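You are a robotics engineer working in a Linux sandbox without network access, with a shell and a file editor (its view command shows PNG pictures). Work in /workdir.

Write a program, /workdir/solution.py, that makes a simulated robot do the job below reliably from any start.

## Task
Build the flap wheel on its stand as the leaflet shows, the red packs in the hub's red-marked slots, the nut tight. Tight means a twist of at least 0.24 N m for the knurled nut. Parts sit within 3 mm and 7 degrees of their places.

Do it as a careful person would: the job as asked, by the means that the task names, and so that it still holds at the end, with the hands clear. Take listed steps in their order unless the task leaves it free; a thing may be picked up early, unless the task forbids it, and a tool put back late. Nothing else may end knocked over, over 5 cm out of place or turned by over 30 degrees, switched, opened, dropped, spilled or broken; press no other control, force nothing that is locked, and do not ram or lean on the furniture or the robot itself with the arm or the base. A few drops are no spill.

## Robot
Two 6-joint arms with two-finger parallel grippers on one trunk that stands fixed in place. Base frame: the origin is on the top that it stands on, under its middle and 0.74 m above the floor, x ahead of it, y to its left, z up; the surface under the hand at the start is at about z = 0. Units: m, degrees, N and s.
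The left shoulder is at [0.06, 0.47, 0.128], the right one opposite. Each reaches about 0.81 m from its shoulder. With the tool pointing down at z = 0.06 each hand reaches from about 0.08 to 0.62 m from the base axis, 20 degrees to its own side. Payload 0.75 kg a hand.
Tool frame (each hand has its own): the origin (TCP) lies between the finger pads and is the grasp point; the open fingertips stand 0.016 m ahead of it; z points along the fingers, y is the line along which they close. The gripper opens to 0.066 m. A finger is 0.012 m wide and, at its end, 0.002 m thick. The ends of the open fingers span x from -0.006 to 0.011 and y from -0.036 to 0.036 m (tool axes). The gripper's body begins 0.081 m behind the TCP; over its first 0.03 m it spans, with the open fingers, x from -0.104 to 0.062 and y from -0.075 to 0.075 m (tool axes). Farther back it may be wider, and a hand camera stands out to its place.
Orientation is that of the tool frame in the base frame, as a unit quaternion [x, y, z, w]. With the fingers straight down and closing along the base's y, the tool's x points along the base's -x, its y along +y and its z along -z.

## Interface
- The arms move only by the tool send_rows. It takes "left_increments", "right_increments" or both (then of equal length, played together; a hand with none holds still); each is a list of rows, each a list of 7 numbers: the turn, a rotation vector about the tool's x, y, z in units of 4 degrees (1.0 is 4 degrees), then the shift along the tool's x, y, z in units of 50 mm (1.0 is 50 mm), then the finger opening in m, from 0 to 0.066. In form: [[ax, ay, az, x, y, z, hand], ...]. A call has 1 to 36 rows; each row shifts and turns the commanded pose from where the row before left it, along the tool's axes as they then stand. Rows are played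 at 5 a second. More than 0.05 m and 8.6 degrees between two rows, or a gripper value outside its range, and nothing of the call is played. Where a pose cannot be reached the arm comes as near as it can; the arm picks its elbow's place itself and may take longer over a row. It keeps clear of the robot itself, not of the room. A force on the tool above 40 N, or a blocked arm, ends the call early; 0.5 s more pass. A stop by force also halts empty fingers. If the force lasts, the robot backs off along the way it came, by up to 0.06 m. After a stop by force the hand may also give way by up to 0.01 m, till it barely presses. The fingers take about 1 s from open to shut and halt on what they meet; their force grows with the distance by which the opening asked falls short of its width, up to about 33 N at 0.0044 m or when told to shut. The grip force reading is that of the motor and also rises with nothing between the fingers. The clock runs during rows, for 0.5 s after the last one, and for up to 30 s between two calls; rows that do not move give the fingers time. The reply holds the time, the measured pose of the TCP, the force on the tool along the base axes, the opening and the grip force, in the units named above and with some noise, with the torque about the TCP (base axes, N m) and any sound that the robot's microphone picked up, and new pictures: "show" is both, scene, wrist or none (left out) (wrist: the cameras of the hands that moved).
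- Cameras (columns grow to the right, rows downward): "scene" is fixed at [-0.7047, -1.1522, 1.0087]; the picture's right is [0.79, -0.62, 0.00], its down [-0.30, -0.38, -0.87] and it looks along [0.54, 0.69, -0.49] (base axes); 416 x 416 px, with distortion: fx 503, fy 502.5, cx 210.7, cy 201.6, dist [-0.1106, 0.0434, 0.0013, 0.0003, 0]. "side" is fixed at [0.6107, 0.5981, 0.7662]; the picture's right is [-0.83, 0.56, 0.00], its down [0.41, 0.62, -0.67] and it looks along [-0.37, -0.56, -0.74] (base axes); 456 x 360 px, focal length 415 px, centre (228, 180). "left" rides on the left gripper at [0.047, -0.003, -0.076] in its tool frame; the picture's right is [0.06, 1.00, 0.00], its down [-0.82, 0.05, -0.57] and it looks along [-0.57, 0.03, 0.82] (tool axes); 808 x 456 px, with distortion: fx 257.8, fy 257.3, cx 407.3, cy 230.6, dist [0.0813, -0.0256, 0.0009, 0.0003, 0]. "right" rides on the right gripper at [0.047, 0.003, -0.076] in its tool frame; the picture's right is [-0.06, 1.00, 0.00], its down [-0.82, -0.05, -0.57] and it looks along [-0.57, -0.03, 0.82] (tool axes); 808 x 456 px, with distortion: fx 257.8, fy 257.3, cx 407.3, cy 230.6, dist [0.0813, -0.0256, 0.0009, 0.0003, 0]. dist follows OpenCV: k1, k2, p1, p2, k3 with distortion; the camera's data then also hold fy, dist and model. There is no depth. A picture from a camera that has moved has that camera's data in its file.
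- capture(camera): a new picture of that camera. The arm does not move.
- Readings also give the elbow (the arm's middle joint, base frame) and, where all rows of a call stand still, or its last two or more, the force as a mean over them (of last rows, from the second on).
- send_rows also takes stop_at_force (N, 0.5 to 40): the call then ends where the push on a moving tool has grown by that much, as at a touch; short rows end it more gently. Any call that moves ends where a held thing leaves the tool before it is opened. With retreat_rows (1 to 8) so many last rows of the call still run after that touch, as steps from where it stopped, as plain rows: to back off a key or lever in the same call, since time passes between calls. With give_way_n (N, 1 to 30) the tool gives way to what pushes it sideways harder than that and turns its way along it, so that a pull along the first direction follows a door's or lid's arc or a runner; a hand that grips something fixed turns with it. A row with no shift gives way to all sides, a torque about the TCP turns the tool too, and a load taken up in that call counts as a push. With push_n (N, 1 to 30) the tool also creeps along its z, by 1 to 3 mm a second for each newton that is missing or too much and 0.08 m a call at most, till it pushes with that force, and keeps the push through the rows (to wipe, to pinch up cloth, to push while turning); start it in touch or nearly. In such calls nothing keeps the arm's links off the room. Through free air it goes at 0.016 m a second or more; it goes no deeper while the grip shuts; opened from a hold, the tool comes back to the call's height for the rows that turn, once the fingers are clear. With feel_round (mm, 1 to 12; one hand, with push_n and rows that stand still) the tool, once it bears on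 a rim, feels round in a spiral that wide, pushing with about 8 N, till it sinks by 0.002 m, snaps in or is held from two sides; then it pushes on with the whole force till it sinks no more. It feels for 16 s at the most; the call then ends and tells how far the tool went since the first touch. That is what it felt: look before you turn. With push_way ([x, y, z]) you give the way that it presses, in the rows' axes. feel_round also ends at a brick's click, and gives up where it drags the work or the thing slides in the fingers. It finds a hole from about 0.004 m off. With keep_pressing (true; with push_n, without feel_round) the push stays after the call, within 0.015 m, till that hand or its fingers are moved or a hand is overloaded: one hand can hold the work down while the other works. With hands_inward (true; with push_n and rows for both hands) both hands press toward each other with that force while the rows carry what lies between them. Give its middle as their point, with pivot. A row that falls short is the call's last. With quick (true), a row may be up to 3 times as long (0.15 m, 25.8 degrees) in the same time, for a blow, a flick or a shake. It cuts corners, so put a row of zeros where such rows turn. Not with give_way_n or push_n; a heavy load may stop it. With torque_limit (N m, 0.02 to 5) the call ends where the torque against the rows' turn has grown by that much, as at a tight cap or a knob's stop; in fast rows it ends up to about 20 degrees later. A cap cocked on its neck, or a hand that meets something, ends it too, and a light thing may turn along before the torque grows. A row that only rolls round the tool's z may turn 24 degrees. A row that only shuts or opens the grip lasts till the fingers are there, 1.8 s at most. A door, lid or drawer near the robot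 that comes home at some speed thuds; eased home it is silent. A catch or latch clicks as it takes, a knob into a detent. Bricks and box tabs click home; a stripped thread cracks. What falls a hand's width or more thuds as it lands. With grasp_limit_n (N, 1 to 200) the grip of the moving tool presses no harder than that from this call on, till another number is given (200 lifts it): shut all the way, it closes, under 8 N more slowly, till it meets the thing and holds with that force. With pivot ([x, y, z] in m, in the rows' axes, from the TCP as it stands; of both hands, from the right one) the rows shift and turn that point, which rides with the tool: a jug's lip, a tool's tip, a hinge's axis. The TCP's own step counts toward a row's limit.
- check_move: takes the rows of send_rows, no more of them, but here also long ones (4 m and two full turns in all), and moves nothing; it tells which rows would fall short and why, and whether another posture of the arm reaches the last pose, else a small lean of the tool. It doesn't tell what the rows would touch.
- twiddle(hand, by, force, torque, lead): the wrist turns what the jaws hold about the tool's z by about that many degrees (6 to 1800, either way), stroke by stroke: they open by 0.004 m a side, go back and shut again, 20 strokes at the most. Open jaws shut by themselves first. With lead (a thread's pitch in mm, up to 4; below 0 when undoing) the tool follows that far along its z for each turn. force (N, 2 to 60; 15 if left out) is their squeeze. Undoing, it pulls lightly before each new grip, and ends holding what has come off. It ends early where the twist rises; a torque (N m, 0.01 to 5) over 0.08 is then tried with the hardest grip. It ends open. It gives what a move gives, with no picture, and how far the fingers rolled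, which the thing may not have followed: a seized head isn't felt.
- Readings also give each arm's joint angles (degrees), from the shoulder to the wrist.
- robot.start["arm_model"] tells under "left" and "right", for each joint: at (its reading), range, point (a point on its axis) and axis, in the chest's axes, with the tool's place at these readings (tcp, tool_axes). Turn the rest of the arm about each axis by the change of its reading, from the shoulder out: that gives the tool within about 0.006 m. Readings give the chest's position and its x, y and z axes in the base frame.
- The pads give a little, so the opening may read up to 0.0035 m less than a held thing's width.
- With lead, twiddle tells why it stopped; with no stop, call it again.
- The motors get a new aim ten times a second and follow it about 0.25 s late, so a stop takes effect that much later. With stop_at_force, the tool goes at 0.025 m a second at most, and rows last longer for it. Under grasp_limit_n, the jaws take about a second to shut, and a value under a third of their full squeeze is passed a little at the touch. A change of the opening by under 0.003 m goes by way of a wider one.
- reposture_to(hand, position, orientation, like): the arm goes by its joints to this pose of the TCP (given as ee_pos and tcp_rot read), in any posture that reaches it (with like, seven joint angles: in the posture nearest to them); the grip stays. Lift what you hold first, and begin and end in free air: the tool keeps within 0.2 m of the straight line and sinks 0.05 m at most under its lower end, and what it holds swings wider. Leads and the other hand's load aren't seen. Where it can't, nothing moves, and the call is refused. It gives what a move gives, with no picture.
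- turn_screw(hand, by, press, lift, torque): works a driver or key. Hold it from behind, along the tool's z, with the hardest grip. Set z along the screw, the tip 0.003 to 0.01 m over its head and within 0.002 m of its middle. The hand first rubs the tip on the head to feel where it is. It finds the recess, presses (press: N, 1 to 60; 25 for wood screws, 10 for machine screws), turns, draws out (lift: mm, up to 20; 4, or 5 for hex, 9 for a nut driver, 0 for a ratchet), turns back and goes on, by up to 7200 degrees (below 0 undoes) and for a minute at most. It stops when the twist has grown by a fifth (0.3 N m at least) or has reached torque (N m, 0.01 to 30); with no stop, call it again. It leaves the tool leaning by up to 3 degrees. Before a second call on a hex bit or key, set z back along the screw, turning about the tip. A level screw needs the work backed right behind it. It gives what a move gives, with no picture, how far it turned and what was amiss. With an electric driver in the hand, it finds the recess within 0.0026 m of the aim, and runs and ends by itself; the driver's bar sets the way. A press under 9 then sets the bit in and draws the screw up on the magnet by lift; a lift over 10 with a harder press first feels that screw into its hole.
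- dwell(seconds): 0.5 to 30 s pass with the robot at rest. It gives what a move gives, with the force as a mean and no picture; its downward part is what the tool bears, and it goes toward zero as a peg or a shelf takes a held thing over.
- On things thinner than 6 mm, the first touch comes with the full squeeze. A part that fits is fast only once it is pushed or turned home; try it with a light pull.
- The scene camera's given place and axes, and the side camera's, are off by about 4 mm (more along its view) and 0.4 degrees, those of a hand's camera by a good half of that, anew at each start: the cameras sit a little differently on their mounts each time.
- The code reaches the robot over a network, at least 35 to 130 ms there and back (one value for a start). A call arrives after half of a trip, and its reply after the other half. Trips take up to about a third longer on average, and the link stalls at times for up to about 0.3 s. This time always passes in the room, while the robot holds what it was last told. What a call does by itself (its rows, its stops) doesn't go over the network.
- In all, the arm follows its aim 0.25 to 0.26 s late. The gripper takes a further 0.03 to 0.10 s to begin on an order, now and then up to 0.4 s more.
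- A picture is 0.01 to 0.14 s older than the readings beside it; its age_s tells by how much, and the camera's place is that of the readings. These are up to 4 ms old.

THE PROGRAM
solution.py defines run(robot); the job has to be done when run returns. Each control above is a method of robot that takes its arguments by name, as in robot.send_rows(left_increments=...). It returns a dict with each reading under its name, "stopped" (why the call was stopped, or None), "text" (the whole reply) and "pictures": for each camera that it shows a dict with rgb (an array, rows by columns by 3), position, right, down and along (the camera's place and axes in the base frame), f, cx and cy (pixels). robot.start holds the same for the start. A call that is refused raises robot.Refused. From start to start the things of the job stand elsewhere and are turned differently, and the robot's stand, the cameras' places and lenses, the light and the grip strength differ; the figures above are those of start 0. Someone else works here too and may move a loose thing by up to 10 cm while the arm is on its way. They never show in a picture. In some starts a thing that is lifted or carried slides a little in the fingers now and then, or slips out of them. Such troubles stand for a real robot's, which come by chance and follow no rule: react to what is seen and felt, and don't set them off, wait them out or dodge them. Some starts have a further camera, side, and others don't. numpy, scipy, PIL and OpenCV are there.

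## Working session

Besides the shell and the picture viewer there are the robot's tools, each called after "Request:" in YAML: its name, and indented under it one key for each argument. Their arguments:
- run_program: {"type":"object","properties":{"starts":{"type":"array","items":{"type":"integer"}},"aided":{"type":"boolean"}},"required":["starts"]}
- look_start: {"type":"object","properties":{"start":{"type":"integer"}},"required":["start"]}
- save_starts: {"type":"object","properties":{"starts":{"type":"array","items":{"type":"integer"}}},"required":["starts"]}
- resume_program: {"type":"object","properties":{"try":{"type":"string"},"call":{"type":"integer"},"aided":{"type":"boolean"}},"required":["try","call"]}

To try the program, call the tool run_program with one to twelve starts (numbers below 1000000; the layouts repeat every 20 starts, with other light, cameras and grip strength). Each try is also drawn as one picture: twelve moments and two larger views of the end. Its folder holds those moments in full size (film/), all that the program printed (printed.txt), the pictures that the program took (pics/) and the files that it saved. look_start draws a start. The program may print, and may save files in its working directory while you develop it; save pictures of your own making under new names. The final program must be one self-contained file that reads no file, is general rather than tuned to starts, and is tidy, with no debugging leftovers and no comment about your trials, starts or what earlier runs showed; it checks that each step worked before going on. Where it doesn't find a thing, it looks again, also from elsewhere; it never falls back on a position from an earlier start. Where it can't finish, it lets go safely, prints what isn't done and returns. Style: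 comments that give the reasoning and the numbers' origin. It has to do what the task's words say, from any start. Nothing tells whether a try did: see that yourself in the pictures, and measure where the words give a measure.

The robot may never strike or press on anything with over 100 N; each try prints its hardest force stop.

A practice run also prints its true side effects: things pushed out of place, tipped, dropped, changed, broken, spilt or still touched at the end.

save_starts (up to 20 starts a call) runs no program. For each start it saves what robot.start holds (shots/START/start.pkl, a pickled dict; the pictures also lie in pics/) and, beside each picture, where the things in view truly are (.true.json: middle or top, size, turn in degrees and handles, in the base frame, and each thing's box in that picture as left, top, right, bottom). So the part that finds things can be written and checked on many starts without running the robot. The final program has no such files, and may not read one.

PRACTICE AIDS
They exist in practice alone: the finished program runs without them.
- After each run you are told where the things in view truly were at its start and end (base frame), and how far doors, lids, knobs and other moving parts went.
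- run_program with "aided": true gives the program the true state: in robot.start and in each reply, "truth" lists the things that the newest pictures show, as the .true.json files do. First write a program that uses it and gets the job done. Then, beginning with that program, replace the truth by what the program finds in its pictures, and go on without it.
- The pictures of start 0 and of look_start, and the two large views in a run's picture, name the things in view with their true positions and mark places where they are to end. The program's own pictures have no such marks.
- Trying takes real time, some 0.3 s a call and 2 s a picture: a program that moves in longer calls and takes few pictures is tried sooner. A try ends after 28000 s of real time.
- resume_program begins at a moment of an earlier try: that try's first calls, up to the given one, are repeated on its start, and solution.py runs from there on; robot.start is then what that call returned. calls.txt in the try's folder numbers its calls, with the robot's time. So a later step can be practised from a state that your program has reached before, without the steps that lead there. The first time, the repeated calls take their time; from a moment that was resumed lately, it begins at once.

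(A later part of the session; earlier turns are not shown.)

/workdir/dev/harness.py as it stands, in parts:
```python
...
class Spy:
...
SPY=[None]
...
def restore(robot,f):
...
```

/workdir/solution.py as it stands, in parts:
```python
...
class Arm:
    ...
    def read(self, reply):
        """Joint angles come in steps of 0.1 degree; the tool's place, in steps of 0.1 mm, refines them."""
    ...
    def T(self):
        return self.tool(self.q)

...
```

```bash
cd /workdir; cat src/k_do.py dev/harness.py dev/run1.py dev/run2.py dev/lib.py dev/pv.py dev/t13.py dev/full.py dev/t12.py dev/sv.py dev/mont.py
```

```text
    # ------------------------------------------------------------ picking and putting down

    def neighbours(self, part):
        return [thing for thing in self.things(part) if apart(thing.T, part.T) < thing.shape.radius + 0.08]

    def measure(self, view, part):
        """A part's pose in a close view, in which the arm's last errors show as a slight lean and lift."""
        near = self.neighbours(part)
        turns = np.arange(-8, 9, 4) if part.kind in PACKS + ("hub",) else [0]
        fit = lock_on_part([view], part.kind, part.T, near, 8 * MM, turns)
        sigma = [0.2 * DEG, 0.2 * DEG, 3 * DEG * (len(turns) > 1), 2 * MM, 2 * MM, 1.2 * MM]
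        return fit_pose([view], part.shape, fit.T, sigma, near, (4, 3, 2, 1.5))

    def pick(self, arm, part, hold, way):
        _, part.T, arm.grip = way
        self.travel(arm, raised(part.T @ hold, HOVER), look=True)
        fit = self.measure(self.look(arm), part)
        if fit.overall < 0.35:
            raise Trouble(f"the {part.kind} is not where it was")
        part.T = fit.T
        tool = part.T @ hold
        over = raised(tool, max(HEIGHT[part.kind] + 4 * MM - apply(hold, TIP * UP)[2], 0))
        self.go(arm, arm.straight(over))
        arm.settle(over, (1 * DEG, 1.2 * MM, 2.5 * MM), tries=4)
        self.go(arm, arm.straight(tool), pace=8 * MM, touch=True)
        arm.settle(tool, (1 * DEG, 1.5 * MM, 1 * MM), tries=3)
        arm.jaws(0)
        if not -5 * MM < arm.width - WIDTH[part.kind] < 2 * MM:
            raise Trouble(f"the jaws closed to {arm.width / MM:.0f} mm on the {part.kind}")
        held = inv(arm.T) @ part.T
        held[1, 3] = 0
        arm.held = Thing(part.kind, held)
        self.loose.remove(part)
        self.go(arm, arm.straight(raised(arm.T, HOVER)), look=True)
        self.gauge_held(self.look(arm))

    def gauge_held(self, view):
        """Finds the part's pose in the jaws. One picture tells its tilt poorly, so a slide has to be plain."""
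        arm, held = view.arm, view.arm.held
        others = [(view, thing.shape, view.back @ thing.T) for thing in [self.stand] + self.built]

        def fitted(T, sigma):
            fit = Fit(lambda x: [(view, held.shape, inv(arm.mount) @ nudge(x) @ T)], sigma, hidden=lambda x: others)
            fit.T = nudge(fit.x) @ T
            return fit

        turns = np.outer(np.arange(-16, 17, 4) * DEG, held.T[1, :3])
        shifts = lattice((9 * MM, 1.5 * MM), None, (12 * MM, 2 * MM)) @ view.tool[:3, :3].T
        starts = seek([view], held.shape, view.tool @ held.T, turns, shifts, keep=2)
        slid = max((fitted(T, SLID) for T in [held.T] + [inv(view.tool) @ T for T in starts]), key=lambda f: f.overall)
        still = fitted(held.T, STILL)
        fit = slid if slid.overall > still.overall + 0.05 else still
        fit.dbg = 'still %.2f slid %.2f'%(still.overall,slid.overall)  #DBG
        held.T = fit.T
        return fit

    def let_go(self, arm, rise):
        T = arm.T @ arm.held.T
        arm.jaws(arm.width + LOOSEN + 2 * MM)
        part, arm.held = Thing(arm.held.kind, T), None
        self.go(arm, arm.straight(raised(arm.T, rise)), pace=15 * MM, look=True)
        return part

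    def put_down(self, arm, T):
        self.travel(arm, raised(T @ inv(arm.held.T), HOVER), look=True)
        self.gauge_held(self.look(arm))
        tool = T @ inv(arm.held.T)
        self.go(arm, arm.straight(raised(tool, 5 * MM)))
        arm.edge_toward(raised(tool, -1.5 * MM), (0.7 * DEG, 3 * MM, 1 * MM), touch=True)
        part = self.let_go(arm, HOVER)
        part.T = level(part.T)
        self.loose.append(part)

    # ------------------------------------------------------------ fitting

    def gauge(self, view):
        """Fits the stand, and the hub with its play on the square, to one picture.

        The result's `local` is the small motion from the map's frame to that in which this arm works here.
        """
        held = view.arm.held
        pivot = raised(self.stand.T, SEAT["cover"])
        hub = [thing for thing in self.built if thing.kind == "hub"]
        rest = [thing for thing in self.built + self.loose if thing not in hub and apart(thing.T, pivot) < 0.16]
        in_hand = [(view, held.shape, view.back @ view.tool @ held.T)] if held else []

        def local(x):
            return pivot @ nudge(x[:6]) @ inv(pivot)

        def play(x):
            return nudge([0, 0, *x[6:], 0])

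        def scene(x):
            back = view.back @ local(x)
            return [(view, self.stand.shape, back @ self.stand.T)] + [(view, h.shape, back @ h.T @ play(x)) for h in hub]

        def hidden(x):
            return in_hand + [(view, thing.shape, view.back @ local(x) @ thing.T) for thing in rest]

        fit = Fit(scene, [0.25 * DEG] * 3 + [1.5 * MM] * 3 + [2 * DEG, 0.3 * MM, 0.3 * MM], (8, 5, 3, 2, 1.5),
                  hidden=hidden)
        fit.local = local(fit.x)
        fit.hub = fit.local @ hub[0].T @ play(fit.x) @ inv(hub[0].T) if hub else None
        return fit

    def aim(self, arm, seat):
        """By a new picture: the tool's pose with the held part seated, and the part's leading point on the tool."""
        view, held = self.look(arm), arm.held
        self.gauge_held(view)
        fit = self.gauge(view)
        there = (fit.hub if held.kind in PACKS else fit.local) @ seat
        return there @ inv(held.T), apply(held.T, ROOT if held.kind in PACKS else (0, 0, 0))

    def enter(self, arm, seat, mouth, tool, at):
        """Takes the held part's underside through a mouth that lies so high over its seat."""
        for aside in np.array([(0, 0), (0, 0), (-1, 0), (1, 0), (0, 1), (0, -1), (0, 0), (0, 0)]) * MM:
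            over = raised(seat @ shift(*aside, 0) @ inv(seat) @ tool, mouth)
            self.go(arm, arm.straight(raised(over, 4 * MM)), pace=8 * MM)
            arm.settle(raised(over, 3.5 * MM), FINE, at)
            arm.edge_toward(raised(over, -4 * MM), FINE, at, touch=True, look=True)
            tool, at = self.aim(arm, seat)
            if (apply(arm.T, at) - apply(tool, at))[2] < mouth - 1.5 * MM or arm.held.kind == "nut":
                return tool, at
            self.go(arm, arm.straight(raised(arm.T, 8 * MM)), pace=8 * MM)
        raise Trouble(f"the {arm.held.kind} does not go on")

    def fit_on(self, arm, seat):
        kind = arm.held.kind
        mouths = np.subtract(MOUTHS[kind], SEAT[kind])
        self.travel(arm, raised(seat @ inv(arm.held.T), mouths[0] + 14 * MM), look=True)
        tool, at = self.aim(arm, seat)
        for mouth in mouths:
            tool, at = self.enter(arm, seat, mouth, tool, at)
        if kind == "nut":
            return
        self.go(arm, arm.straight(raised(tool, -1.5 * MM)), pace=6 * MM, touch=True, look=True)
        tool, at = self.aim(arm, seat)
        part = self.let_go(arm, mouths[0] + 10 * MM)
        part.T = seat
        self.built.append(part)
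        fit = self.gauge(self.look(arm))
        if kind == "hub":
            part.T = inv(fit.local) @ fit.hub @ part.T

    def step(self, kind):
        while True:
            arm, part, hold, way, T, final = self.plan(kind)
            self.pick(arm, part, hold, way)
            if final:
                return self.fit_on(arm, T)
            self.put_down(arm, T)


ROOT = np.array([-25.1, 0, 0]) * MM

# ======== dev harness
import pickle, sys, time, traceback, os
np.set_printoptions(formatter={'float':lambda x:'%.2f'%x}, linewidth=200)
U6=np.array([DEG]*3+[MM]*3)
class Spy:
    def __init__(s,robot,n=0): s.robot=robot; s.n=n; s.start=robot.start; s.Refused=robot.Refused; s.log=open('calls.log','w'); s.full=open('full.pkl','wb'); pickle.dump((n,'start',{},{k:v for k,v in robot.start.items() if k!='pictures'}),s.full)
    def __getattr__(s,name):
        f=getattr(s.robot,name)
        def g(**k):
            r=f(**k); s.n+=1; s.last=r; pickle.dump((s.n,name,k,{a:b for a,b in r.items() if a!='pictures'}),s.full); s.full.flush()
            rows=k.get('left_increments') or k.get('right_increments'); h='left' if 'left_increments' in k or k.get('hand')=='left' else 'right'
            extra=[l for l in r.get('text','').split('\n') if not l.startswith(('left_','right_','chest','time_s','left j','right j'))]
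            print(s.n,name,h,len(rows) if rows else '',{a:b for a,b in k.items() if 'incr' not in a},r.get(h+'_ee_pos'),r.get(h+'_gripper_width'),r.get(h+'_grasp_force'),r.get(h+'_force'),r.get('stopped'),extra,file=s.log,flush=True)
            return r
        return g
SPY=[None]
def note(*a): print('[%d]'%SPY[0].n,*a,file=NOTE,flush=True)
NOTE=open('notes.txt','w')
def overlay(view,fit,name):
    sc=2; im=cv2.resize(view.rgb[:330,150:660,::-1],None,fx=sc,fy=sc,interpolation=cv2.INTER_CUBIC)
    for e,T,s in [t for f in (fit if isinstance(fit,list) else [fit]) for t in zip(f.edges,f.poses,f.support)]:
        if e.view is view:
            for p,k in zip(view.project(apply(T,e.P)),s):
                cv2.circle(im,tuple(int(v) for v in ((p-(150,0)+.5)*sc-.5)*16),14,(0,255,0) if k>.4 else (255,0,255),-1,cv2.LINE_AA,4)
    os.makedirs('ov',exist_ok=True); cv2.imwrite('ov/%04d_%s.jpg'%(SPY[0].n,name),im,[1,88])
def wrapm(cls,name,after=None,before=None):
    f=getattr(cls,name)
    def g(self,*a,**k):
        b=before(self,*a,**k) if before else None
        r=f(self,*a,**k)
        if after: after(self,r,b,*a,**k)
        return r
    setattr(cls,name,g)
def a_measure(J,fit,b,view,part): overlay(view,fit,'measure_'+part.kind); note('measure',part.kind,'q%.2f'%fit.overall,gap(part.T,fit.T)/U6)
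LAST={}
def a_gauge(J,fit,b,view,*a,**k):
    overlay(view,[fit]+([LAST['held']] if view.arm.held and LAST.get('view') is view else []),'gauge'); note('gauge q',np.array(fit.quality),[len(e) for e in fit.edges],'local',fit.x[:6]/U6,'hub',fit.x[6:9]/U6[2:5])
def a_held(J,fit,b,view):
    LAST.update(held=fit,view=view); overlay(view,fit,'held'); D=fit.T@inv(b); note('held q%.2f'%fit.overall,len(fit.edges[0]),np.r_[turn_vec(D),D[:3,3]]/U6,'w %.1f'%(view.arm.width/MM))
def a_aim(J,r,b,arm,seat):
    tool,at=r; d=seat[:3,:3].T@(apply(arm.T,at)-apply(tool,at)); note('   part at',d/MM+(0,0,SEAT[arm.held.kind]/MM),'turn',seat[:3,:3].T@error(tool,arm.T)[:3]/DEG)
wrapm(Job,'measure',a_measure); wrapm(Job,'gauge',a_gauge); wrapm(Job,'gauge_held',a_held,lambda J,view:view.arm.held.T.copy()); wrapm(Job,'aim',a_aim)
wrapm(Job,'pick',None,lambda J,arm,part,hold,way:note('PICK',arm.hand,part.kind,part.T[:2,3]*100,'pitch %.0f'%(lean(hold@DOWN)/DEG)))
wrapm(Arm,'jaws',lambda A,r,b,o,**k:note('jaws %.1f -> %.1f'%(o/MM,A.width/MM),A.reply[A.hand+'_grasp_force']))
wrapm(Arm,'settle',lambda A,r,b,goal,within,at=(0,0,0),**k:note('settle',SPY[0].n-b,error(A.T@shift(*at),goal@shift(*at))/U6),lambda *a,**k:SPY[0].n)
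def save(J,name):
    rs=[J.robot]; J.robot=None
    for a in J.arms: a.robot=None; a.reply={k:v for k,v in a.reply.items() if k!='pictures'}
    def plain(t): return (t.kind,t.T,None if t.kind in SHAPES else t.shape.__dict__)
    st=dict(n=SPY[0].n,job={k:(v if k not in('stand','loose','built','fixtures','arms') else None) for k,v in J.__dict__.items()},stand=plain(J.stand),loose=[plain(t) for t in J.loose],built=[plain(t) for t in J.built],fixtures=[plain(t) for t in J.fixtures],
        arms=[dict({k:v for k,v in a.__dict__.items() if k not in('chain','held')},chain=a.chain.__dict__,held=a.held and plain(a.held)) for a in J.arms])
    pickle.dump(st,open('state_%s_%04d.pkl'%(name,SPY[0].n),'wb'))
    J.robot=rs[0]
    for a in J.arms: a.robot=rs[0]
def restore(robot,f):
    st=pickle.load(open(f,'rb')); J=Job.__new__(Job); J.__dict__.update(st['job']); J.robot=robot
    def thing(p):
        if p is None: return None
        sh=None
        if p[2]: sh=Shape(1); sh.__dict__.update(p[2])
        return Thing(p[0],p[1],sh)
    J.stand=thing(st['stand'])
    for k in ('loose','built','fixtures'): setattr(J,k,[thing(p) for p in st[k]])
    J.arms=[]
    for d in st['arms']:
        a=Arm.__new__(Arm); a.__dict__.update(d); a.robot=robot; c=Chain.__new__(Chain); c.__dict__.update(d['chain']); a.chain=c; a.held=thing(d['held']); J.arms.append(a)
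    if robot is not None: robot.n=st['n']
    return J
def run(robot):
    SPY[0]=robot=Spy(robot); t=time.time()
    J=Job(robot); J.survey(); note('survey',len(J.loose),time.time()-t); save(J,'survey')
    try:
        for kind in STEPS:
            J.step(kind); save(J,kind); note('done',kind,time.time()-t)
    except Exception: traceback.print_exc()
    print('time',time.time()-t)
def run(robot):
    SPY[0]=robot=Spy(robot); t=time.time()
    J=restore(robot,'/workdir/runs/010_start3/state_hub_0071.pkl')
    for a in J.arms: a.aim=a.q+a.lead; a.reply=robot.start
    arm,part,hold,way,seat,final=J.plan('red'); J.pick(arm,part,hold,way)
    hub=J.built[1]; entry=36*MM; hubs=[]
    def aim():
        fit=J.gauge(J.look(arm)); there=fit.hub@inv(hub.T)@seat; return there
    J.travel(arm,raised(seat@inv(arm.held.T),entry+10*MM),look=True); there=aim()
    def where(): 
        P=inv(there)@arm.T@arm.held.T@shift(-25*MM,0,0); return (P[:3,3]+(25*MM,0,-entry))/MM
    for off in [(0,0),(1.5,0),(-1.5,0),(0,1.5),(0,-1.5),(2.5,0),(-2.5,0),(0,2.5),(0,-2.5),(0,0),(1,0),(-1,0),(0,1),(0,-1),(2,0),(-2,0),(0,2),(0,-2)]:
        tool=there@shift(off[0]*MM,off[1]*MM,0)@inv(arm.held.T)
        arm.follow(arm.straight(raised(tool,entry+4*MM)),pace=4*MM)
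        n=arm.settle(raised(tool,entry+4*MM),(0.7*DEG,0.6*MM,2*MM)); w0=where()
        arm.follow(arm.straight(raised(tool,entry-4*MM)),pace=3*MM,touch=True,look=True); w1=where()
        there=aim(); w2=where()
        note('TRY',off,n,w0,w1,w2); print(off,n,w0,w1,w2)
        arm.follow(arm.straight(raised(arm.T,12*MM)),pace=4*MM)
import glob,pickle,json,sys,os
open('/tmp/all_src.py','w').write(''.join(open(_f).read() for _f in sorted(glob.glob('/workdir/src/*.py')))); exec(compile(open('/tmp/all_src.py').read(),'/tmp/all_src.py','exec'))
np.set_printoptions(precision=4, suppress=True, linewidth=170)
def campose(p):
    R=np.c_[p['right'],p['down'],p['along']]; U,_,Vt=np.linalg.svd(R); return pose(U@Vt,p['position'])
def toolpose(r,h): return pose(Rotation.from_quat(r[h+'_tcp_rot']).as_matrix(),r[h+'_ee_pos'])
def draw(view,items,box=None,sc=3,gain=1.0):
    x0,y0,x1,y1=box or (0,0,*view.size)
    im=view.rgb[y0:y1,x0:x1,::-1]
    if gain!=1: im=(255*(im/255.)**(1/gain)).astype(np.uint8)
    im=cv2.resize(im,None,fx=sc,fy=sc,interpolation=cv2.INTER_CUBIC)
    for e,T in items:
        if not len(e): continue
        uv=view.project(apply(T,e.P)); s=e.support(T) if hasattr(e,'weight') else np.ones(len(uv))
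        for p,k in zip(uv,s):
            q=((p-(x0,y0)+.5)*sc-.5)*16
            cv2.circle(im,tuple(int(v) for v in q),int(16*(1 if sc>1.5 else .6)),(0,255,0) if k>.4 else (255,0,255),-1,cv2.LINE_AA,4)
    return im
def tile(ims,cols,out='/workdir/v/a.png'):
    H=max(i.shape[0] for i in ims);W=max(i.shape[1] for i in ims)
    ims=[cv2.copyMakeBorder(i,0,H-i.shape[0],0,W-i.shape[1],0) for i in ims]
    while len(ims)%cols: ims.append(np.zeros_like(ims[0]))
    cv2.imwrite(out,np.vstack([np.hstack(ims[i:i+cols]) for i in range(0,len(ims),cols)]))
exec(open('/workdir/dev/lib.py').read()); exec(open('/workdir/dev/full.py').read())
_h=open('/workdir/dev/harness.py').read(); exec(_h[_h.index('def restore'):])
U6=np.array([DEG]*3+[MM]*3)
np.set_printoptions(formatter={'float':lambda x:'%.2f'%x}, linewidth=200)
def views_of(d,J,only=None):
    L=loadfull(d); files=sorted(f for f in glob.glob(d+'/pics/*.png') if not os.path.basename(f).startswith('000'))
    shots=[(n,('left' if 'left_increments' in k else 'right') if name=='send_rows' else k['camera']) for n,name,k,r in L if k.get('show') or name=='capture']
    files=files[-len(shots):]; last={}
    rep={}
    for n,name,k,r in L:
        if 'left_ee_pos' in r: last=r
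        rep[n]=last
    for (n,h),f in zip(shots,files):
        assert h in f
        if only is not None and n not in only: continue
        arm=J.arms[h=='right']; arm.read(rep[n]); p=json.load(open(f[:-4]+'.json')); p['rgb']=cv2.imread(f)[...,::-1]
        v=View(arm,p); v.blocked=finger_mask(v,arm.mount,arm.width); yield n,v
exec(open('/workdir/dev/pv.py').read())
import time
d='/workdir/runs/'+sys.argv[1]; J=restore(None,glob.glob('/workdir/runs/013_start3/state_red_0143*')[0]); J.built=J.built[:2]
ims=[]; last=None
for n,v in views_of(d,J):
    if not 0.0105<v.opening<0.0125: last=None; continue
    arm=v.arm; kind='red' if n<145 or '012' in d else 'green'
    if last is None:
        tilt=np.arcsin((v.tool[:3,0]@UP)); 
        T=inv(hand_down((np.array(TIP_AT[kind]))*MM,0,tilt)@shift(-3*MM,0,-TIP)); arm.held=Thing(kind,T)
    b=arm.held.T.copy(); t=time.time(); fit=J.gauge_held(v); D=fit.T@inv(b); last=n
    print(n,'q%.2f'%fit.overall,len(fit.edges[0]),np.r_[turn_vec(D),D[:3,3]]/U6,'pitch %.1f'%(np.arcsin(fit.T[0,2])/DEG),'root',apply(fit.T,ROOT)/MM,getattr(fit,'dbg',''),'%.1fs'%(time.time()-t))
    im=draw(v,list(zip(fit.edges,fit.poses)),(365,40,450,310),2,1.7); cv2.putText(im,str(n),(3,14),0,.5,(0,0,255),1); ims.append(im)
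tile(ims[:18],9); tile(ims[18:36],9,'/workdir/v/b.png') if len(ims)>18 else 0
def loadfull(d):
    L=[]; f=open(d+'/full.pkl','rb')
    while True:
        try: L.append(pickle.load(f))
        except EOFError: return L
class FR: pass
def track(L):
    """per call: hand, aim (joint), q, reply"""
    start=L[0][3]; out=[]; arms={}
    for h in HANDS:
        a=Arm.__new__(Arm); a.hand=h; a.chain=Chain(start,h); a.errors,a.offsets,a.base=np.zeros(15),np.zeros(6),np.eye(4); a.read(start); a.cmd=toolpose(start,h); a.aim=a.q.copy(); arms[h]=a
    for n,name,k,r in L[1:]:
        for h in HANDS:
            rows=k.get(h+'_increments')
            if rows is None: continue
            a=arms[h]; q0=a.q.copy(); aim0=a.aim.copy()
            for row in rows: a.cmd=a.cmd@pose(turn(np.array(row[:3])*4*DEG),np.array(row[3:6])*.05)
            a.aim=a.solve(a.cmd); a.read(r)
            T,J=a.chain.forward(a.q,True)
            out.append(dict(n=n,h=h,rows=len(rows),q0=q0,aim0=aim0,q=a.q.copy(),aim=a.aim.copy(),r=r,J=J,T=T,k=k))
    return out
# dry-run of the planner on truth layouts
exec(open('/workdir/dev/sv.py').read())
STAND={0:(.295,.09),1:(.295,.09),2:(.295,-.01),3:(.295,-.01),4:(.245,-.01),5:(.245,-.06),6:(.245,.09),7:(.295,-.01),8:(.295,-.01),9:(.295,-.01)}
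def leafof(s):
    for f in glob.glob(f'/workdir/shots/{s}/pics/*.true.json'):
        for t in json.load(open(f))['things']:
            if t['name']=='leaflet': return Thing('leaflet',shift(*t['centre'][:2],0)@spin((t['yaw']+90)*DEG)@shift(-.0965,0,0))
for s in map(int,sys.argv[1:]):
    r=R(); r.start=pickle.load(open(f'/workdir/shots/{s}/start.pkl','rb'))
    J=Job(r); J.stand=Thing('stand',shift(*STAND[s],0)); J.fixtures.append(leafof(s)); J.loose=[Thing(k,T) for k,T in truth(s)]
    out=[]; t=time.time()
    for kind in STEPS:
        for n in range(3):
            p=J.plan(kind)
            if not p: out.append(kind+' NONE'+str([(p.T[:2,3],round(heading(p.T)/DEG)) for p in J.loose if p.kind==kind])+str(len(J.ways_to_fit(kind)))); break
            arm,part,hold,pick,T,final=p
            part.T=T; pitch=np.arcsin(-hold[0,2]*np.sign(-hold[0,0]) if kind in PACKS else np.sin(lean(hold@DOWN)))/DEG
            out.append('%s%s:%s%.0f/%.1f'%(kind[0],'' if final else '>(%.2f,%.2f)'%tuple(T[:2,3]),arm.hand[0].upper(),pitch,pick[0]))
            if final: J.loose.remove(part); J.built.append(part); break
    print(s,'%.0fs'%(time.time()-t),' '.join(out),flush=True)
exec(open('/workdir/dev/lib.py').read()); exec('NAME='+open('/workdir/dev/shapes0.py').read().split('NAME=')[1].split('def fingers')[0])
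import time
class R: pass
def load(s):
    f=sorted(glob.glob(f'/workdir/runs/0[01][09]_start{s}/log.pkl'))[-1]
    r=R(); r.start,log=pickle.load(open(f,'rb'))
    arms={h:Arm(r,h) for h in HANDS}; views=[]
    for e in log:
        a=arms[e['hand']]; a.q=e['q']; a.width=e['width']
        v=View(a,e['picture']); v.name=e['hand'][0]+e['name']
        if e['name']=='start': a.first_mount=a.mount=find_mount(v,a.mount,v.opening)[0]; a.errors=np.zeros(15); v.update()
        v.blocked=finger_mask(v,a.mount,v.opening); views.append(v)
    for a in arms.values():
        S=[]
        for v in views:
            if v.arm is a:
                uv,ok=v.pixels(lattice((0.18,.01),(0.3,.01),None)+(0.27,0,0)); px=np.rint(uv[ok]).astype(int)
                S.append(np.array(v.tint())[:,px[:,1],px[:,0]])
        a.table_tint=np.median(np.hstack(S),1)
    return list(arms.values()),views
import sys,cv2,numpy as np
# usage: mont.py out cols scale x0,y0,x1,y1 files...
out,cols,sc,box=sys.argv[1],int(sys.argv[2]),float(sys.argv[3]),sys.argv[4]
ims=[]
for f in sys.argv[5:]:
    b=box
    if '@' in f: f,b=f.split('@')
    im=cv2.imread(f)
    if b!='-':
        x0,y0,x1,y1=map(int,b.split(',')); im=im[y0:y1,x0:x1]
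    im=cv2.resize(im,None,fx=sc,fy=sc,interpolation=cv2.INTER_CUBIC if sc>1 else cv2.INTER_AREA)
    cv2.putText(im,f.split('/')[-1][:-4],(3,14),0,.5,(0,255,255),1)
    ims.append(im)
H=max(i.shape[0] for i in ims);W=max(i.shape[1] for i in ims)
ims=[cv2.copyMakeBorder(i,0,H-i.shape[0],0,W-i.shape[1],0) for i in ims]
while len(ims)%cols: ims.append(np.zeros_like(ims[0]))
cv2.imwrite(out,np.vstack([np.hstack(ims[i:i+cols]) for i in range(0,len(ims),cols)]))
```

```bash
cd /workdir; cat runs/013_start3/notes.txt | head -330; ls runs/013_start3; tail -5 runs/013_start3/calls.log
```

```text
[18] survey 13 73.98519372940063
[18] PICK left flange [33.52 20.03] pitch 0
[19] measure flange q0.64 [0.01 0.02 -0.00 0.36 0.25 0.40]
[20] settle 0 [-0.16 -0.03 -0.39 -0.36 0.81 0.34]
[21] settle 0 [-0.04 0.09 -0.04 0.81 -0.81 0.01]
[22] jaws 0.0 -> 56.2 28.2
[23] held q0.53 132 [0.02 0.15 0.02 -0.05 0.10 -0.11] w 56.2
[24] held q0.63 132 [-0.09 -0.02 0.01 -0.08 -0.03 0.18] w 56.2
[24] gauge q [0.85] [164] local [0.05 -0.03 0.14 0.10 0.32 0.35] hub [0.00 0.00 0.00]
[24]    part at [-1.25 -3.58 112.11] turn [0.28 0.67 -0.22]
[31] settle 6 [0.13 0.15 0.04 0.09 0.72 -0.41]
[32] held q0.62 132 [-0.08 0.01 0.01 0.04 -0.05 -0.03] w 56.2
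[32] gauge q [0.84] [169] local [0.05 -0.03 0.15 -0.11 0.33 0.31] hub [0.00 0.00 0.00]
[32]    part at [0.63 -0.47 102.18] turn [0.14 -0.17 -0.07]
[38] settle 5 [-0.02 0.05 -0.02 -0.30 0.34 -0.86]
[39] held q0.64 126 [0.00 -0.30 -0.58 0.64 0.14 -0.61] w 56.2
[39] gauge q [0.77] [171] local [0.02 0.03 0.05 0.28 0.21 0.34] hub [0.00 0.00 0.00]
[39]    part at [-0.41 -0.32 67.61] turn [0.12 -0.40 0.68]
[40] held q0.77 107 [0.03 0.06 -0.01 -0.05 0.01 0.08] w 56.2
[40] gauge q [0.69] [227] local [0.07 0.12 0.01 0.16 0.37 0.30] hub [0.00 0.00 0.00]
[40]    part at [0.45 -0.47 30.80] turn [-0.05 -0.37 0.15]
[41] jaws 64.2 -> 64.2 0.0
[42] gauge q [0.83] [313] local [-0.05 0.06 0.10 0.10 0.40 0.66] hub [0.00 0.00 0.00]
[42] done flange 131.3123116493225
[42] PICK left hub [24.80 11.35] pitch 0
[43] measure hub q0.82 [0.04 -0.07 0.11 0.28 0.46 0.30]
[44] settle 0 [0.38 0.10 0.02 0.52 -0.02 -0.40]
[45] settle 0 [-0.04 -0.05 -0.06 0.38 0.10 -0.07]
[46] jaws 0.0 -> 55.0 27.7
[47] held q0.71 427 [-0.12 0.06 -0.08 0.15 -0.00 -0.07] w 55.0
[48] held q0.80 427 [-0.09 0.07 -0.02 0.03 -0.00 0.02] w 55.0
[48] gauge q [0.89] [136] local [0.04 -0.05 0.12 0.17 0.10 0.73] hub [0.00 0.00 0.00]
[48]    part at [0.42 -1.98 114.91] turn [-0.40 0.16 -0.37]
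[50] settle 1 [-0.22 0.06 -0.02 0.01 0.08 1.28]
[51] held q0.79 427 [-0.07 -0.02 -0.01 -0.01 0.01 0.01] w 55.0
[51] gauge q [0.87] [134] local [0.06 -0.06 0.15 0.15 0.32 0.51] hub [0.00 0.00 0.00]
[51]    part at [1.20 0.55 103.17] turn [0.25 0.03 -0.01]
[55] settle 3 [0.11 0.02 0.09 -0.10 0.41 -0.05]
[56] held q0.81 421 [0.02 0.01 -0.00 0.02 -0.00 -0.03] w 55.0
[56] gauge q [0.76] [135] local [-0.05 0.07 0.05 -0.06 0.47 0.45] hub [0.00 0.00 0.00]
[56]    part at [-0.66 -0.29 62.56] turn [0.03 0.02 0.03]
[57] held q0.81 379 [0.03 0.13 -0.00 0.01 -0.01 -0.02] w 55.0
[57] gauge q [0.71] [147] local [-0.03 0.14 -0.01 0.08 0.22 0.38] hub [0.00 0.00 0.00]
[57]    part at [-0.51 -0.26 38.46] turn [-0.06 -0.04 0.15]
[58] jaws 63.0 -> 62.9 0.1
[59] gauge q [0.85 0.90] [272, 426] local [-0.11 -0.04 0.09 0.34 0.57 0.88] hub [0.09 -0.22 -0.31]
[59] done hub 182.88985586166382
[59] PICK left red [16.33 -3.03] pitch 4
[60] measure red q0.69 [0.03 0.01 0.29 -0.04 0.28 0.81]
[61] settle 0 [-0.06 0.19 -0.01 -0.50 -0.48 -1.34]
[63] settle 1 [-0.11 0.13 -0.11 -0.43 0.00 -0.97]
[64] jaws 0.0 -> 11.6 27.7
[65] held q0.76 143 [-0.02 -0.16 -0.08 -0.13 -0.10 -0.36] w 11.6
[66] held q0.69 135 [0.07 1.69 -0.06 -3.42 -0.06 1.17] w 11.4
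[66] gauge q [0.76 0.85] [149, 200] local [-0.06 -0.06 0.10 0.19 0.36 -0.12] hub [-0.00 -0.12 -0.13]
[66]    part at [3.47 1.39 86.71] turn [0.04 1.23 -0.46]
[73] settle 6 [0.33 -0.11 -0.07 -0.14 2.19 -0.28]
[74] held q0.67 136 [-0.02 -0.13 0.14 -0.08 0.02 -0.05] w 11.4
[74] gauge q [0.74 0.83] [146, 223] local [-0.12 -0.17 0.10 0.38 0.36 0.43] hub [-0.00 -0.10 -0.11]
[74]    part at [0.60 1.35 74.74] turn [0.54 -0.08 -0.05]
[82] settle 6 [0.16 0.26 0.41 -0.43 0.11 -0.59]
[83] held q0.63 122 [-0.01 0.09 -0.09 0.12 -0.03 -0.17] w 11.4
[83] gauge q [0.74 0.78] [138, 218] local [-0.13 -0.14 0.07 0.44 0.37 0.44] hub [-0.34 -0.23 -0.20]
[83]    part at [0.08 -0.81 67.51] turn [-0.09 -0.23 0.54]
[84] held q0.59 26 [0.00 0.04 -0.01 -0.32 0.08 -0.22] w 11.4
[84] gauge q [0.65 0.78] [108, 228] local [-0.08 -0.21 0.09 0.68 0.21 0.66] hub [-0.03 -0.17 -0.27]
[84]    part at [0.44 0.04 38.42] turn [-0.11 -0.01 -0.13]
[85] jaws 19.4 -> 19.5 0.1
[86] gauge q [0.77 0.86] [150, 254] local [-0.14 -0.16 0.14 0.55 0.36 0.48] hub [-0.03 -0.19 -0.20]
[86] done red 243.24899077415466
[86] PICK left red [31.51 39.50] pitch 4
[88] measure red q0.67 [-0.01 0.04 0.94 -0.90 -0.52 0.83]
[89] settle 0 [0.70 -0.22 0.23 0.72 0.65 -0.55]
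[91] settle 1 [0.06 0.17 -0.01 0.42 1.44 0.16]
[92] jaws 0.0 -> 11.5 28.0
[93] held q0.74 141 [0.17 -0.11 -0.19 0.34 0.01 -0.20] w 11.5
[94] held q0.68 140 [-0.03 0.02 0.06 -0.23 0.05 0.35] w 11.5
[94] gauge q [0.84 0.87] [124, 202] local [-0.21 0.05 0.04 0.23 -0.06 0.59] hub [0.08 -0.29 -0.07]
[94]    part at [1.68 1.33 79.44] turn [0.10 -0.99 -0.44]
[98] settle 3 [0.19 0.10 0.06 -0.42 -0.05 -1.11]
[99] held q0.67 127 [-0.03 0.05 0.09 -0.05 0.00 0.15] w 11.5
[99] gauge q [0.82 0.85] [122, 221] local [-0.16 0.09 0.07 0.20 0.13 0.47] hub [0.04 -0.32 -0.08]
[99]    part at [0.32 0.09 68.41] turn [0.14 -0.13 -0.50]
[100] held q0.62 29 [0.00 0.01 0.03 0.03 0.02 -0.16] w 11.5
[100] gauge q [0.68 0.85] [73, 227] local [-0.07 0.09 0.11 0.32 -0.04 0.56] hub [-0.06 -0.28 -0.06]
[100]    part at [-0.58 0.07 38.39] turn [-0.06 0.16 -0.14]
[101] jaws 19.5 -> 19.4 0.2
[102] gauge q [0.82 0.89] [124, 218] local [-0.19 0.05 0.05 0.36 -0.07 0.68] hub [-0.01 -0.32 -0.07]
[102] done red 284.08107566833496
[102] PICK right red [38.27 -2.46] pitch 4
[104] measure red q0.78 [-0.03 -0.01 0.37 -0.67 -0.34 0.73]
[108] settle 3 [0.17 -0.25 -0.16 0.86 0.60 2.42]
[112] settle 3 [-0.01 0.16 0.04 -0.33 0.21 0.93]
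[113] jaws 0.0 -> 11.9 27.7
[114] held q0.77 139 [-0.05 -0.48 -0.23 0.32 0.03 -2.34] w 11.9
[115] held q0.71 139 [-0.02 -0.05 0.04 0.07 -0.00 -0.26] w 11.9
[115] gauge q [0.87 0.89] [113, 265] local [0.11 0.07 0.01 -0.13 -0.02 -0.16] hub [-0.13 -0.18 -0.05]
[115]    part at [-1.36 -0.38 89.27] turn [-0.11 -0.17 0.27]
[120] settle 4 [-0.07 0.06 0.19 0.00 0.16 0.19]
[121] held q0.62 121 [0.04 0.12 0.12 0.13 -0.02 -0.30] w 11.9
[121] gauge q [0.83 0.88] [112, 245] local [0.12 0.09 0.03 -0.15 -0.00 -0.28] hub [-0.22 -0.07 0.10]
[121]    part at [-0.76 -0.09 68.11] turn [-0.21 0.12 -0.07]
[122] held q0.46 59 [-0.00 0.08 -0.08 -0.14 -0.02 -0.05] w 11.9
[122] gauge q [0.64 0.88] [111, 243] local [0.06 0.38 0.03 0.24 -0.03 0.06] hub [0.16 0.47 0.54]
[122]    part at [-0.18 0.50 41.10] turn [0.26 -0.40 -0.00]
[123] jaws 19.9 -> 19.8 0.0
[124] gauge q [0.87 0.90] [115, 273] local [0.08 0.09 -0.01 0.07 -0.10 -0.04] hub [0.12 0.20 0.78]
[124] done red 323.5725767612457
[124] PICK right red [9.75 5.28] pitch 4
[125] measure red q0.61 [0.00 0.00 -0.15 -0.81 0.02 0.42]
[128] settle 2 [-0.03 0.01 0.04 0.02 -0.03 -0.04]
[129] settle 0 [-0.03 0.08 -0.20 -0.30 0.84 -0.35]
[130] jaws 0.0 -> 11.6 27.5
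[131] held q0.74 143 [-0.07 -0.05 0.11 -0.31 0.12 0.04] w 11.6
[132] held q0.69 146 [-0.00 -0.01 -0.10 -0.24 -0.03 -0.02] w 11.6
[132] gauge q [0.87 0.85] [143, 305] local [0.24 0.08 -0.06 0.06 0.05 0.17] hub [0.15 0.22 0.74]
[132]    part at [0.49 -1.98 87.82] turn [-0.67 0.20 -0.00]
[139] settle 6 [0.09 -0.08 0.29 0.29 -0.72 -0.82]
[140] held q0.62 137 [0.04 0.14 -0.04 0.05 -0.01 -0.10] w 11.6
[140] gauge q [0.81 0.86] [130, 276] local [0.20 0.09 -0.03 0.02 0.06 -0.07] hub [0.10 -0.04 0.78]
[140]    part at [-0.03 -0.14 69.64] turn [-0.35 0.18 -0.09]
[141] held q0.62 28 [-0.01 0.67 0.06 0.40 0.02 -0.25] w 11.6
[141] gauge q [0.74 0.87] [88, 253] local [0.15 -0.00 -0.13 0.04 -0.03 0.18] hub [0.32 -0.24 0.77]
[141]    part at [-1.53 0.25 39.23] turn [-0.21 0.84 0.27]
[142] jaws 19.6 -> 20.1 0.1
[143] gauge q [0.82 0.87] [138, 323] local [0.30 0.13 -0.04 0.05 0.05 0.92] hub [0.14 -0.18 0.78]
[143] done red 364.14100313186646
[143] PICK right green [35.42 -30.18] pitch 4
[144] measure green q0.73 [-0.10 0.04 0.11 -0.71 -0.25 1.11]
[146] settle 1 [-0.14 -0.25 -0.42 0.98 -0.69 0.46]
[148] settle 1 [-0.13 -0.26 0.10 0.03 -0.42 -0.36]
[149] jaws 0.0 -> 11.4 27.7
[150] held q0.76 140 [-0.40 -3.71 0.19 1.21 -0.02 -1.10] w 11.4
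[151] held q0.73 139 [0.07 -0.04 -0.05 -0.04 0.00 0.08] w 11.4
[151] gauge q [0.79 0.88] [120, 268] local [0.17 0.11 -0.07 0.02 -0.12 0.27] hub [0.17 -0.15 0.78]
[151]    part at [1.05 -1.46 82.61] turn [-0.46 -0.79 -0.01]
[152] settle 0 [0.25 0.08 -0.29 0.02 0.47 -0.39]
[153] held q0.65 126 [0.03 -0.03 -0.02 0.00 0.04 -0.04] w 11.4
[153] gauge q [0.77 0.88] [119, 261] local [0.21 0.17 -0.01 -0.08 0.01 0.16] hub [0.13 -0.15 0.79]
[153]    part at [0.19 0.53 68.72] turn [-0.29 -0.31 0.37]
[154] held q0.57 28 [-0.01 0.09 -0.21 -0.39 -0.15 -0.22] w 11.4
[154] gauge q [0.67 0.88] [90, 242] local [0.22 -0.03 0.24 0.04 -0.03 0.18] hub [0.22 0.08 0.75]
[154]    part at [-0.26 0.67 39.21] turn [-0.13 0.14 0.07]
[155] jaws 19.4 -> 19.8 0.1
[156] gauge q [0.81 0.89] [125, 294] local [0.19 0.16 -0.07 -0.24 0.09 0.23] hub [0.67 0.04 0.65]
[156] done green 397.0974612236023
[156] PICK right green [32.97 -42.46] pitch 4
[157] measure green q0.63 [-0.02 0.01 0.51 -0.70 -0.01 1.48]
[160] settle 2 [0.00 -0.00 0.20 -1.06 0.48 0.20]
[161] settle 0 [-0.35 0.13 0.02 0.18 -0.33 -0.67]
[162] jaws 0.0 -> 12.1 28.0
[163] held q0.68 134 [0.01 -0.07 0.50 0.51 0.26 -0.30] w 12.1
[164] held q0.62 134 [0.03 -0.28 0.10 0.00 0.01 -0.00] w 12.1
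[164] gauge q [0.73 0.87] [129, 239] local [-0.06 0.18 0.14 0.45 0.12 -0.40] hub [0.52 0.03 0.17]
[164]    part at [2.74 3.87 79.52] turn [0.47 0.61 -0.33]
[171] settle 6 [0.13 -0.01 0.05 -0.10 -0.83 1.78]
[172] held q0.62 130 [0.07 0.02 -0.20 0.02 0.01 -0.08] w 12.1
[172] gauge q [0.75 0.88] [121, 243] local [0.04 0.05 -0.00 -0.02 -0.08 -0.32] hub [1.79 0.36 0.25]
[172]    part at [0.21 -1.51 74.41] turn [-0.19 -0.08 -0.87]
[175] settle 1 [0.02 -0.10 0.13 0.36 0.23 -1.05]
[176] held q0.61 128 [0.46 17.23 -0.40 -4.41 0.24 -3.75] w 12.1
[176] gauge q [0.75 0.88] [119, 235] local [0.02 -0.08 0.18 0.02 -0.24 -0.16] hub [1.71 0.35 0.10]
[176]    part at [-3.27 0.13 83.49] turn [-0.89 17.05 0.31]
[184] settle 6 [-0.04 0.05 0.36 -2.75 1.38 1.87]
[185] held q0.68 84 [0.26 2.62 -0.80 1.29 0.20 0.58] w 12.0
[185] gauge q [0.77 0.86] [89, 241] local [-0.03 -0.15 -0.10 0.25 -0.59 0.27] hub [1.06 -0.22 -0.12]
[185]    part at [-5.02 -0.70 69.89] turn [-0.63 2.47 1.51]
[186] held q0.00 0 [0.00 0.00 0.00 -0.00 -0.00 0.00] w 12.0
[186] gauge q [0.56 0.81] [54, 285] local [-0.15 -0.12 -0.10 -0.24 -0.55 0.15] hub [-0.15 -0.25 -0.10]
[186]    part at [-2.58 -0.75 40.66] turn [-0.09 -0.03 0.90]
[187] jaws 20.0 -> 19.7 0.0
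[188] gauge q [0.67 0.72] [39, 25] local [0.04 -0.14 -0.04 0.44 0.16 -0.07] hub [2.85 0.04 -0.15]
[188] done green 492.2080554962158
[188] PICK right green [10.64 -21.08] pitch 4
[189] measure green q0.68 [0.01 0.06 -1.61 -0.01 -0.83 1.14]
[192] settle 2 [-0.18 -0.13 0.28 -0.10 -0.41 -0.17]
[194] settle 1 [0.11 0.03 -0.45 0.53 -0.03 0.08]
[195] jaws 0.0 -> 11.5 27.8
[196] held q0.66 131 [0.08 0.33 0.11 0.08 0.09 -0.60] w 11.5
[197] held q0.63 131 [0.02 0.11 -0.05 0.02 -0.00 -0.56] w 11.5
[197] gauge q [0.74 0.88] [93, 252] local [0.21 -0.12 -0.01 -0.03 0.26 0.08] hub [2.74 0.18 0.07]
[197]    part at [1.16 -0.49 84.55] turn [0.15 -1.05 -2.53]
[200] settle 2 [-0.01 0.19 -0.01 -0.37 0.29 1.14]
[201] held q0.62 119 [0.14 0.17 0.03 0.18 -0.01 -0.41] w 11.5
[201] gauge q [0.67 0.89] [94, 254] local [0.18 -0.13 0.02 -0.13 0.13 0.01] hub [2.73 0.23 0.05]
[201]    part at [-0.82 -0.49 70.42] turn [-0.11 0.22 0.26]
[202] held q0.48 50 [-0.02 0.21 -0.03 0.93 0.00 -0.64] w 11.5
[202] gauge q [0.74 0.86] [72, 252] local [0.25 -0.13 0.12 0.25 0.11 0.28] hub [2.15 0.46 -0.08]
[202]    part at [-1.72 -0.78 40.28] turn [0.05 0.49 0.40]
[203] jaws 19.5 -> 19.9 0.0
[204] gauge q [0.73 0.89] [101, 271] local [0.27 -0.11 0.00 0.11 0.22 0.53] hub [2.26 0.25 0.05]
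[204] done green 535.6315450668335
[204] PICK right green [32.02 -14.95] pitch 4
[206] measure green q0.70 [0.06 0.05 -0.01 0.07 0.31 0.88]
[207] settle 0 [-0.30 -0.24 -0.15 0.98 0.25 0.18]
[208] settle 0 [-0.18 -0.01 -0.15 0.54 -0.40 -0.14]
[209] jaws 0.0 -> 11.7 27.4
[210] held q0.74 133 [-0.40 -0.36 0.50 0.43 0.10 -2.34] w 11.7
[211] held q0.64 131 [0.03 -0.18 0.27 0.06 -0.15 0.17] w 11.7
[211] gauge q [0.75 0.90] [88, 265] local [-0.04 0.12 -0.02 -0.14 -0.34 0.08] hub [2.33 0.13 0.23]
[211]    part at [-0.06 1.44 81.10] turn [-0.39 0.54 -2.64]
[214] settle 2 [0.07 -0.04 -0.30 -0.31 0.18 -0.95]
[215] held q0.66 127 [0.26 15.31 0.20 -3.78 -0.29 -3.16] w 11.7
[215] gauge q [0.77 0.91] [78, 253] local [-0.05 0.10 -0.02 0.02 -0.27 -0.04] hub [2.25 0.15 0.28]
[215]    part at [-2.76 -0.53 81.28] turn [-1.13 15.27 -0.67]
[223] settle 6 [0.25 -0.15 0.02 1.13 0.76 0.98]
[224] held q0.69 96 [0.54 5.91 -1.51 2.79 0.38 2.96] w 11.7
[224] gauge q [0.72 0.90] [67, 218] local [-0.25 -0.02 0.03 0.15 0.01 0.23] hub [0.82 -0.17 0.52]
[224]    part at [-3.60 0.07 70.90] turn [-1.01 5.69 2.65]
[225] held q0.33 25 [0.00 0.01 -0.09 -0.12 0.12 -0.00] w 11.8
[225] gauge q [0.43 0.85] [32, 265] local [-0.26 0.15 0.01 0.43 0.26 0.13] hub [0.66 0.07 0.08]
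[225]    part at [-0.23 1.01 51.97] turn [-0.33 -1.22 0.75]
[226] jaws 19.8 -> 19.9 0.0
[227] gauge q [0.67 0.54] [27, 39] local [-0.12 0.03 0.01 0.54 -0.16 -0.20] hub [0.74 -0.07 0.06]
[227] done green 606.9519150257111
[227] PICK left cover [44.80 24.28] pitch 0
[229] measure cover q0.73 [0.01 0.02 -0.00 0.62 0.01 0.69]
[230] settle 0 [-0.03 -0.17 -0.04 0.91 -0.29 1.58]
[233] settle 2 [0.09 -0.25 0.06 0.61 0.17 0.67]
[234] jaws 0.0 -> 56.4 28.1
[235] held q0.69 134 [-0.01 -0.27 0.03 -0.46 0.01 -0.14] w 56.4
[236] held q0.63 134 [0.03 0.16 -0.00 0.03 0.00 -0.19] w 56.4
[236] gauge q [0.83 0.80] [70, 70] local [-0.05 0.16 0.06 0.46 0.36 0.34] hub [1.19 -0.04 0.28]
[236]    part at [-0.22 -2.03 114.98] turn [0.58 0.55 -0.17]
[240] settle 3 [-0.33 -0.10 0.21 -0.13 -0.10 0.69]
[241] held q0.64 134 [0.02 0.12 0.01 -0.00 0.04 -0.06] w 56.4
[241] gauge q [0.79 0.78] [68, 78] local [-0.05 0.16 0.10 0.33 0.65 -0.22] hub [1.26 -0.09 0.28]
[241]    part at [0.29 -0.01 103.66] turn [0.03 0.17 0.15]
[243] settle 0 [-0.17 0.01 -0.14 0.01 -0.10 -1.25]
[244] held q0.64 134 [0.02 0.15 -0.01 -0.04 -0.02 0.01] w 56.4
[244] gauge q [0.80 0.78] [68, 82] local [-0.04 0.15 0.10 0.37 0.39 0.16] hub [1.15 -0.01 0.27]
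[244]    part at [0.27 -0.10 103.50] turn [0.07 -0.23 0.13]
[249] settle 3 [0.45 0.20 0.27 0.17 0.43 -0.81]
[250] held q0.63 133 [0.00 0.17 0.00 0.01 -0.01 -0.11] w 56.3
[250] gauge q [0.79 0.78] [68, 54] local [-0.01 0.14 0.05 0.37 0.37 0.06] hub [0.93 -0.04 0.30]
[250]    part at [-1.00 -0.85 102.62] turn [-0.18 -0.06 0.23]
[251] held q0.28 131 [-0.08 14.23 -0.29 -1.33 -0.55 -2.88] w 55.2
[251] gauge q [0.74 0.66] [80, 57] local [-0.00 0.05 0.10 0.31 0.25 0.24] hub [0.70 -0.32 0.41]
[251]    part at [-0.76 -0.76 86.52] turn [0.25 13.22 -0.84]
[252] jaws 63.2 -> 63.3 0.0
[253] gauge q [0.74 0.00] [137, 0] local [-0.01 0.01 0.09 0.05 0.44 0.22] hub [0.00 0.00 0.00]
[253] done cover 669.4669167995453
[253] PICK left spacer [40.81 5.03] pitch 0
[254] measure spacer q0.75 [0.00 -0.02 -0.00 -0.31 0.02 1.35]
[255] settle 0 [0.14 -0.34 -0.22 -0.83 0.12 1.02]
[256] settle 0 [0.02 0.13 0.15 1.34 0.66 0.71]
[257] jaws 0.0 -> 23.9 27.6
[258] held q0.76 69 [-0.08 -1.72 -0.02 0.63 0.01 0.10] w 23.9
[259] held q0.57 69 [0.01 -0.07 -0.02 -0.08 -0.10 0.27] w 23.9
[259] gauge q [0.83 0.00] [85, 0] local [0.05 -0.03 0.03 0.28 0.81 0.05] hub [0.00 0.00 0.00]
[259]    part at [-1.16 -1.33 118.51] turn [0.42 0.01 -0.20]
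[261] settle 1 [-0.06 0.28 0.26 -0.02 0.20 0.40]
[262] held q0.66 69 [-0.01 -0.07 -0.01 0.07 -0.03 0.08] w 23.9
[262] gauge q [0.70 0.00] [86, 0] local [0.02 -0.03 0.07 0.22 0.46 -0.00] hub [0.00 0.00 0.00]
[262]    part at [-0.45 0.33 100.47] turn [0.35 -0.16 0.22]
[263] held q0.72 59 [-0.00 -0.02 -0.00 0.56 -0.01 -0.06] w 23.3
[263] gauge q [0.75 0.00] [96, 0] local [0.01 0.03 0.08 0.11 0.13 0.02] hub [0.00 0.00 0.00]
[263]    part at [0.58 -0.42 94.45] turn [0.17 -1.43 0.19]
[264] jaws 31.3 -> 30.9 0.0
[265] gauge q [0.85 0.00] [128, 0] local [0.07 0.04 0.09 -0.01 0.50 0.09] hub [0.00 0.00 0.00]
[265] done spacer 710.4477758407593
[265] PICK right nut [8.13 -15.49] pitch 0
[267] measure nut q0.69 [-0.00 -0.02 -0.00 -0.35 1.63 0.55]
[269] settle 1 [-0.05 0.09 0.11 -0.52 -1.07 -0.23]
[270] settle 0 [0.15 0.11 -0.10 -0.54 -0.02 0.15]
[271] jaws 0.0 -> 31.4 28.0
[272] held q0.59 76 [0.16 -3.60 0.23 -2.93 -0.14 2.07] w 31.4
[273] held q0.61 77 [0.00 0.02 0.02 -0.21 -0.14 0.14] w 31.4
[273] gauge q [0.86 0.00] [98, 0] local [-0.00 0.00 0.02 -0.16 0.14 -0.23] hub [0.00 0.00 0.00]
[273]    part at [-0.97 -0.24 112.85] turn [0.56 0.87 0.14]
[280] settle 6 [0.25 -0.07 -0.06 0.40 0.41 2.46]
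[281] held q0.60 77 [-0.01 0.01 -0.00 -0.09 0.01 0.12] w 31.4
[281] gauge q [0.85 0.00] [90, 0] local [0.01 0.01 0.02 -0.15 0.05 -0.42] hub [0.00 0.00 0.00]
[281]    part at [0.86 0.22 102.06] turn [0.08 -0.13 0.11]
[281] done nut 744.6078629493713
calls.log
calls.txt
film
film.png
full.pkl
notes.txt
ov
pics
printed.txt
solution.py
state_cover_0253.pkl
state_flange_0042.pkl
state_green_0156.pkl
state_green_0188.pkl
state_green_0204.pkl
state_green_0227.pkl
state_hub_0059.pkl
state_nut_0281.pkl
state_red_0086.pkl
state_red_0102.pkl
state_red_0124.pkl
state_red_0143.pkl
state_spacer_0265.pkl
state_survey_0018.pkl
277 send_rows right 5 {} [0.2936, -0.0223, 0.1317] 0.0314 28.1 [11.7, 21.2, 2.3] None []
278 send_rows right 5 {} [0.2936, -0.0223, 0.132] 0.0314 28.5 [3.6, 7.3, -3.7] None []
279 send_rows right 5 {} [0.2942, -0.022, 0.1325] 0.0314 28.1 [12.6, 21.8, 2.7] None []
280 send_rows right 5 {} [0.2938, -0.0229, 0.1297] 0.0314 28.0 [-2.1, -5.3, -0.6] None []
281 send_rows right 6 {'show': 'wrist'} [0.2944, -0.0219, 0.1256] 0.0314 28.2 [11.8, 21.2, 1.9] None []
```

View /workdir/start0/pics/000_scene.png

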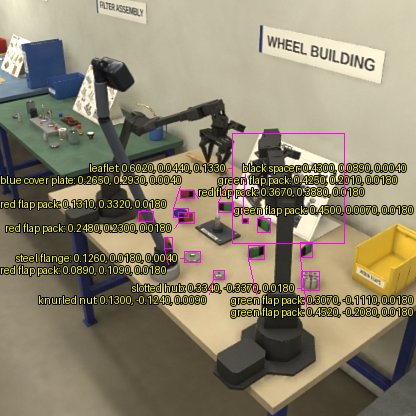

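View /workdir/start0/pics/000_left.png

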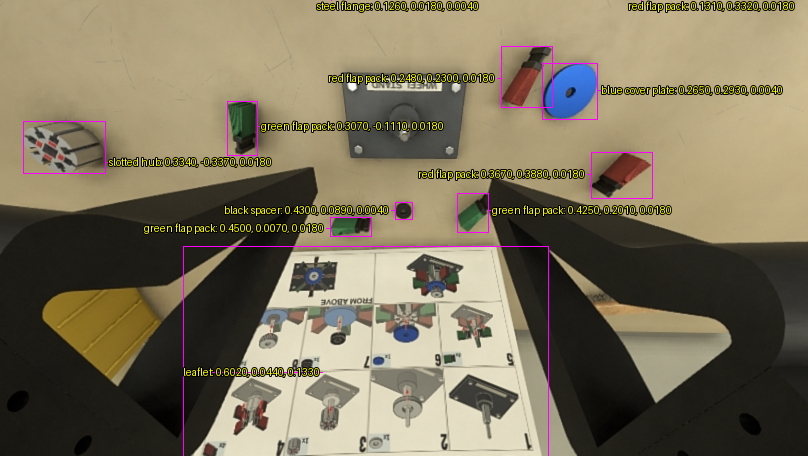

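```bash
cd /workdir; cat > dev/run3.py <<'EOF'
def run(robot):
    SPY[0]=robot=Spy(robot); t=time.time()
    J=restore(robot,'/workdir/runs/013_start3/state_nut_0281.pkl')
    for a in J.arms: a.reply=robot.start
    arm=J.arms[1]
    r=robot.twiddle(hand='right',by=1080,force=15,torque=0.35,lead=1.25); print(r['text']); arm.read(r); print(arm.T[:3,3])
    robot.capture(camera='right')
    for k in range(3):
        r=robot.twiddle(hand='right',by=1800,force=15,torque=0.35,lead=1.25); print(r['text']); arm.read(r); print(arm.T[:3,3])
        robot.capture(camera='right')
    print('time',time.time()-t)
EOF
cat src/*.py dev/harness.py dev/run3.py > solution.py; cat runs/013_start3/printed.txt | tail -30
```

```text
time 744.6078763008118
```

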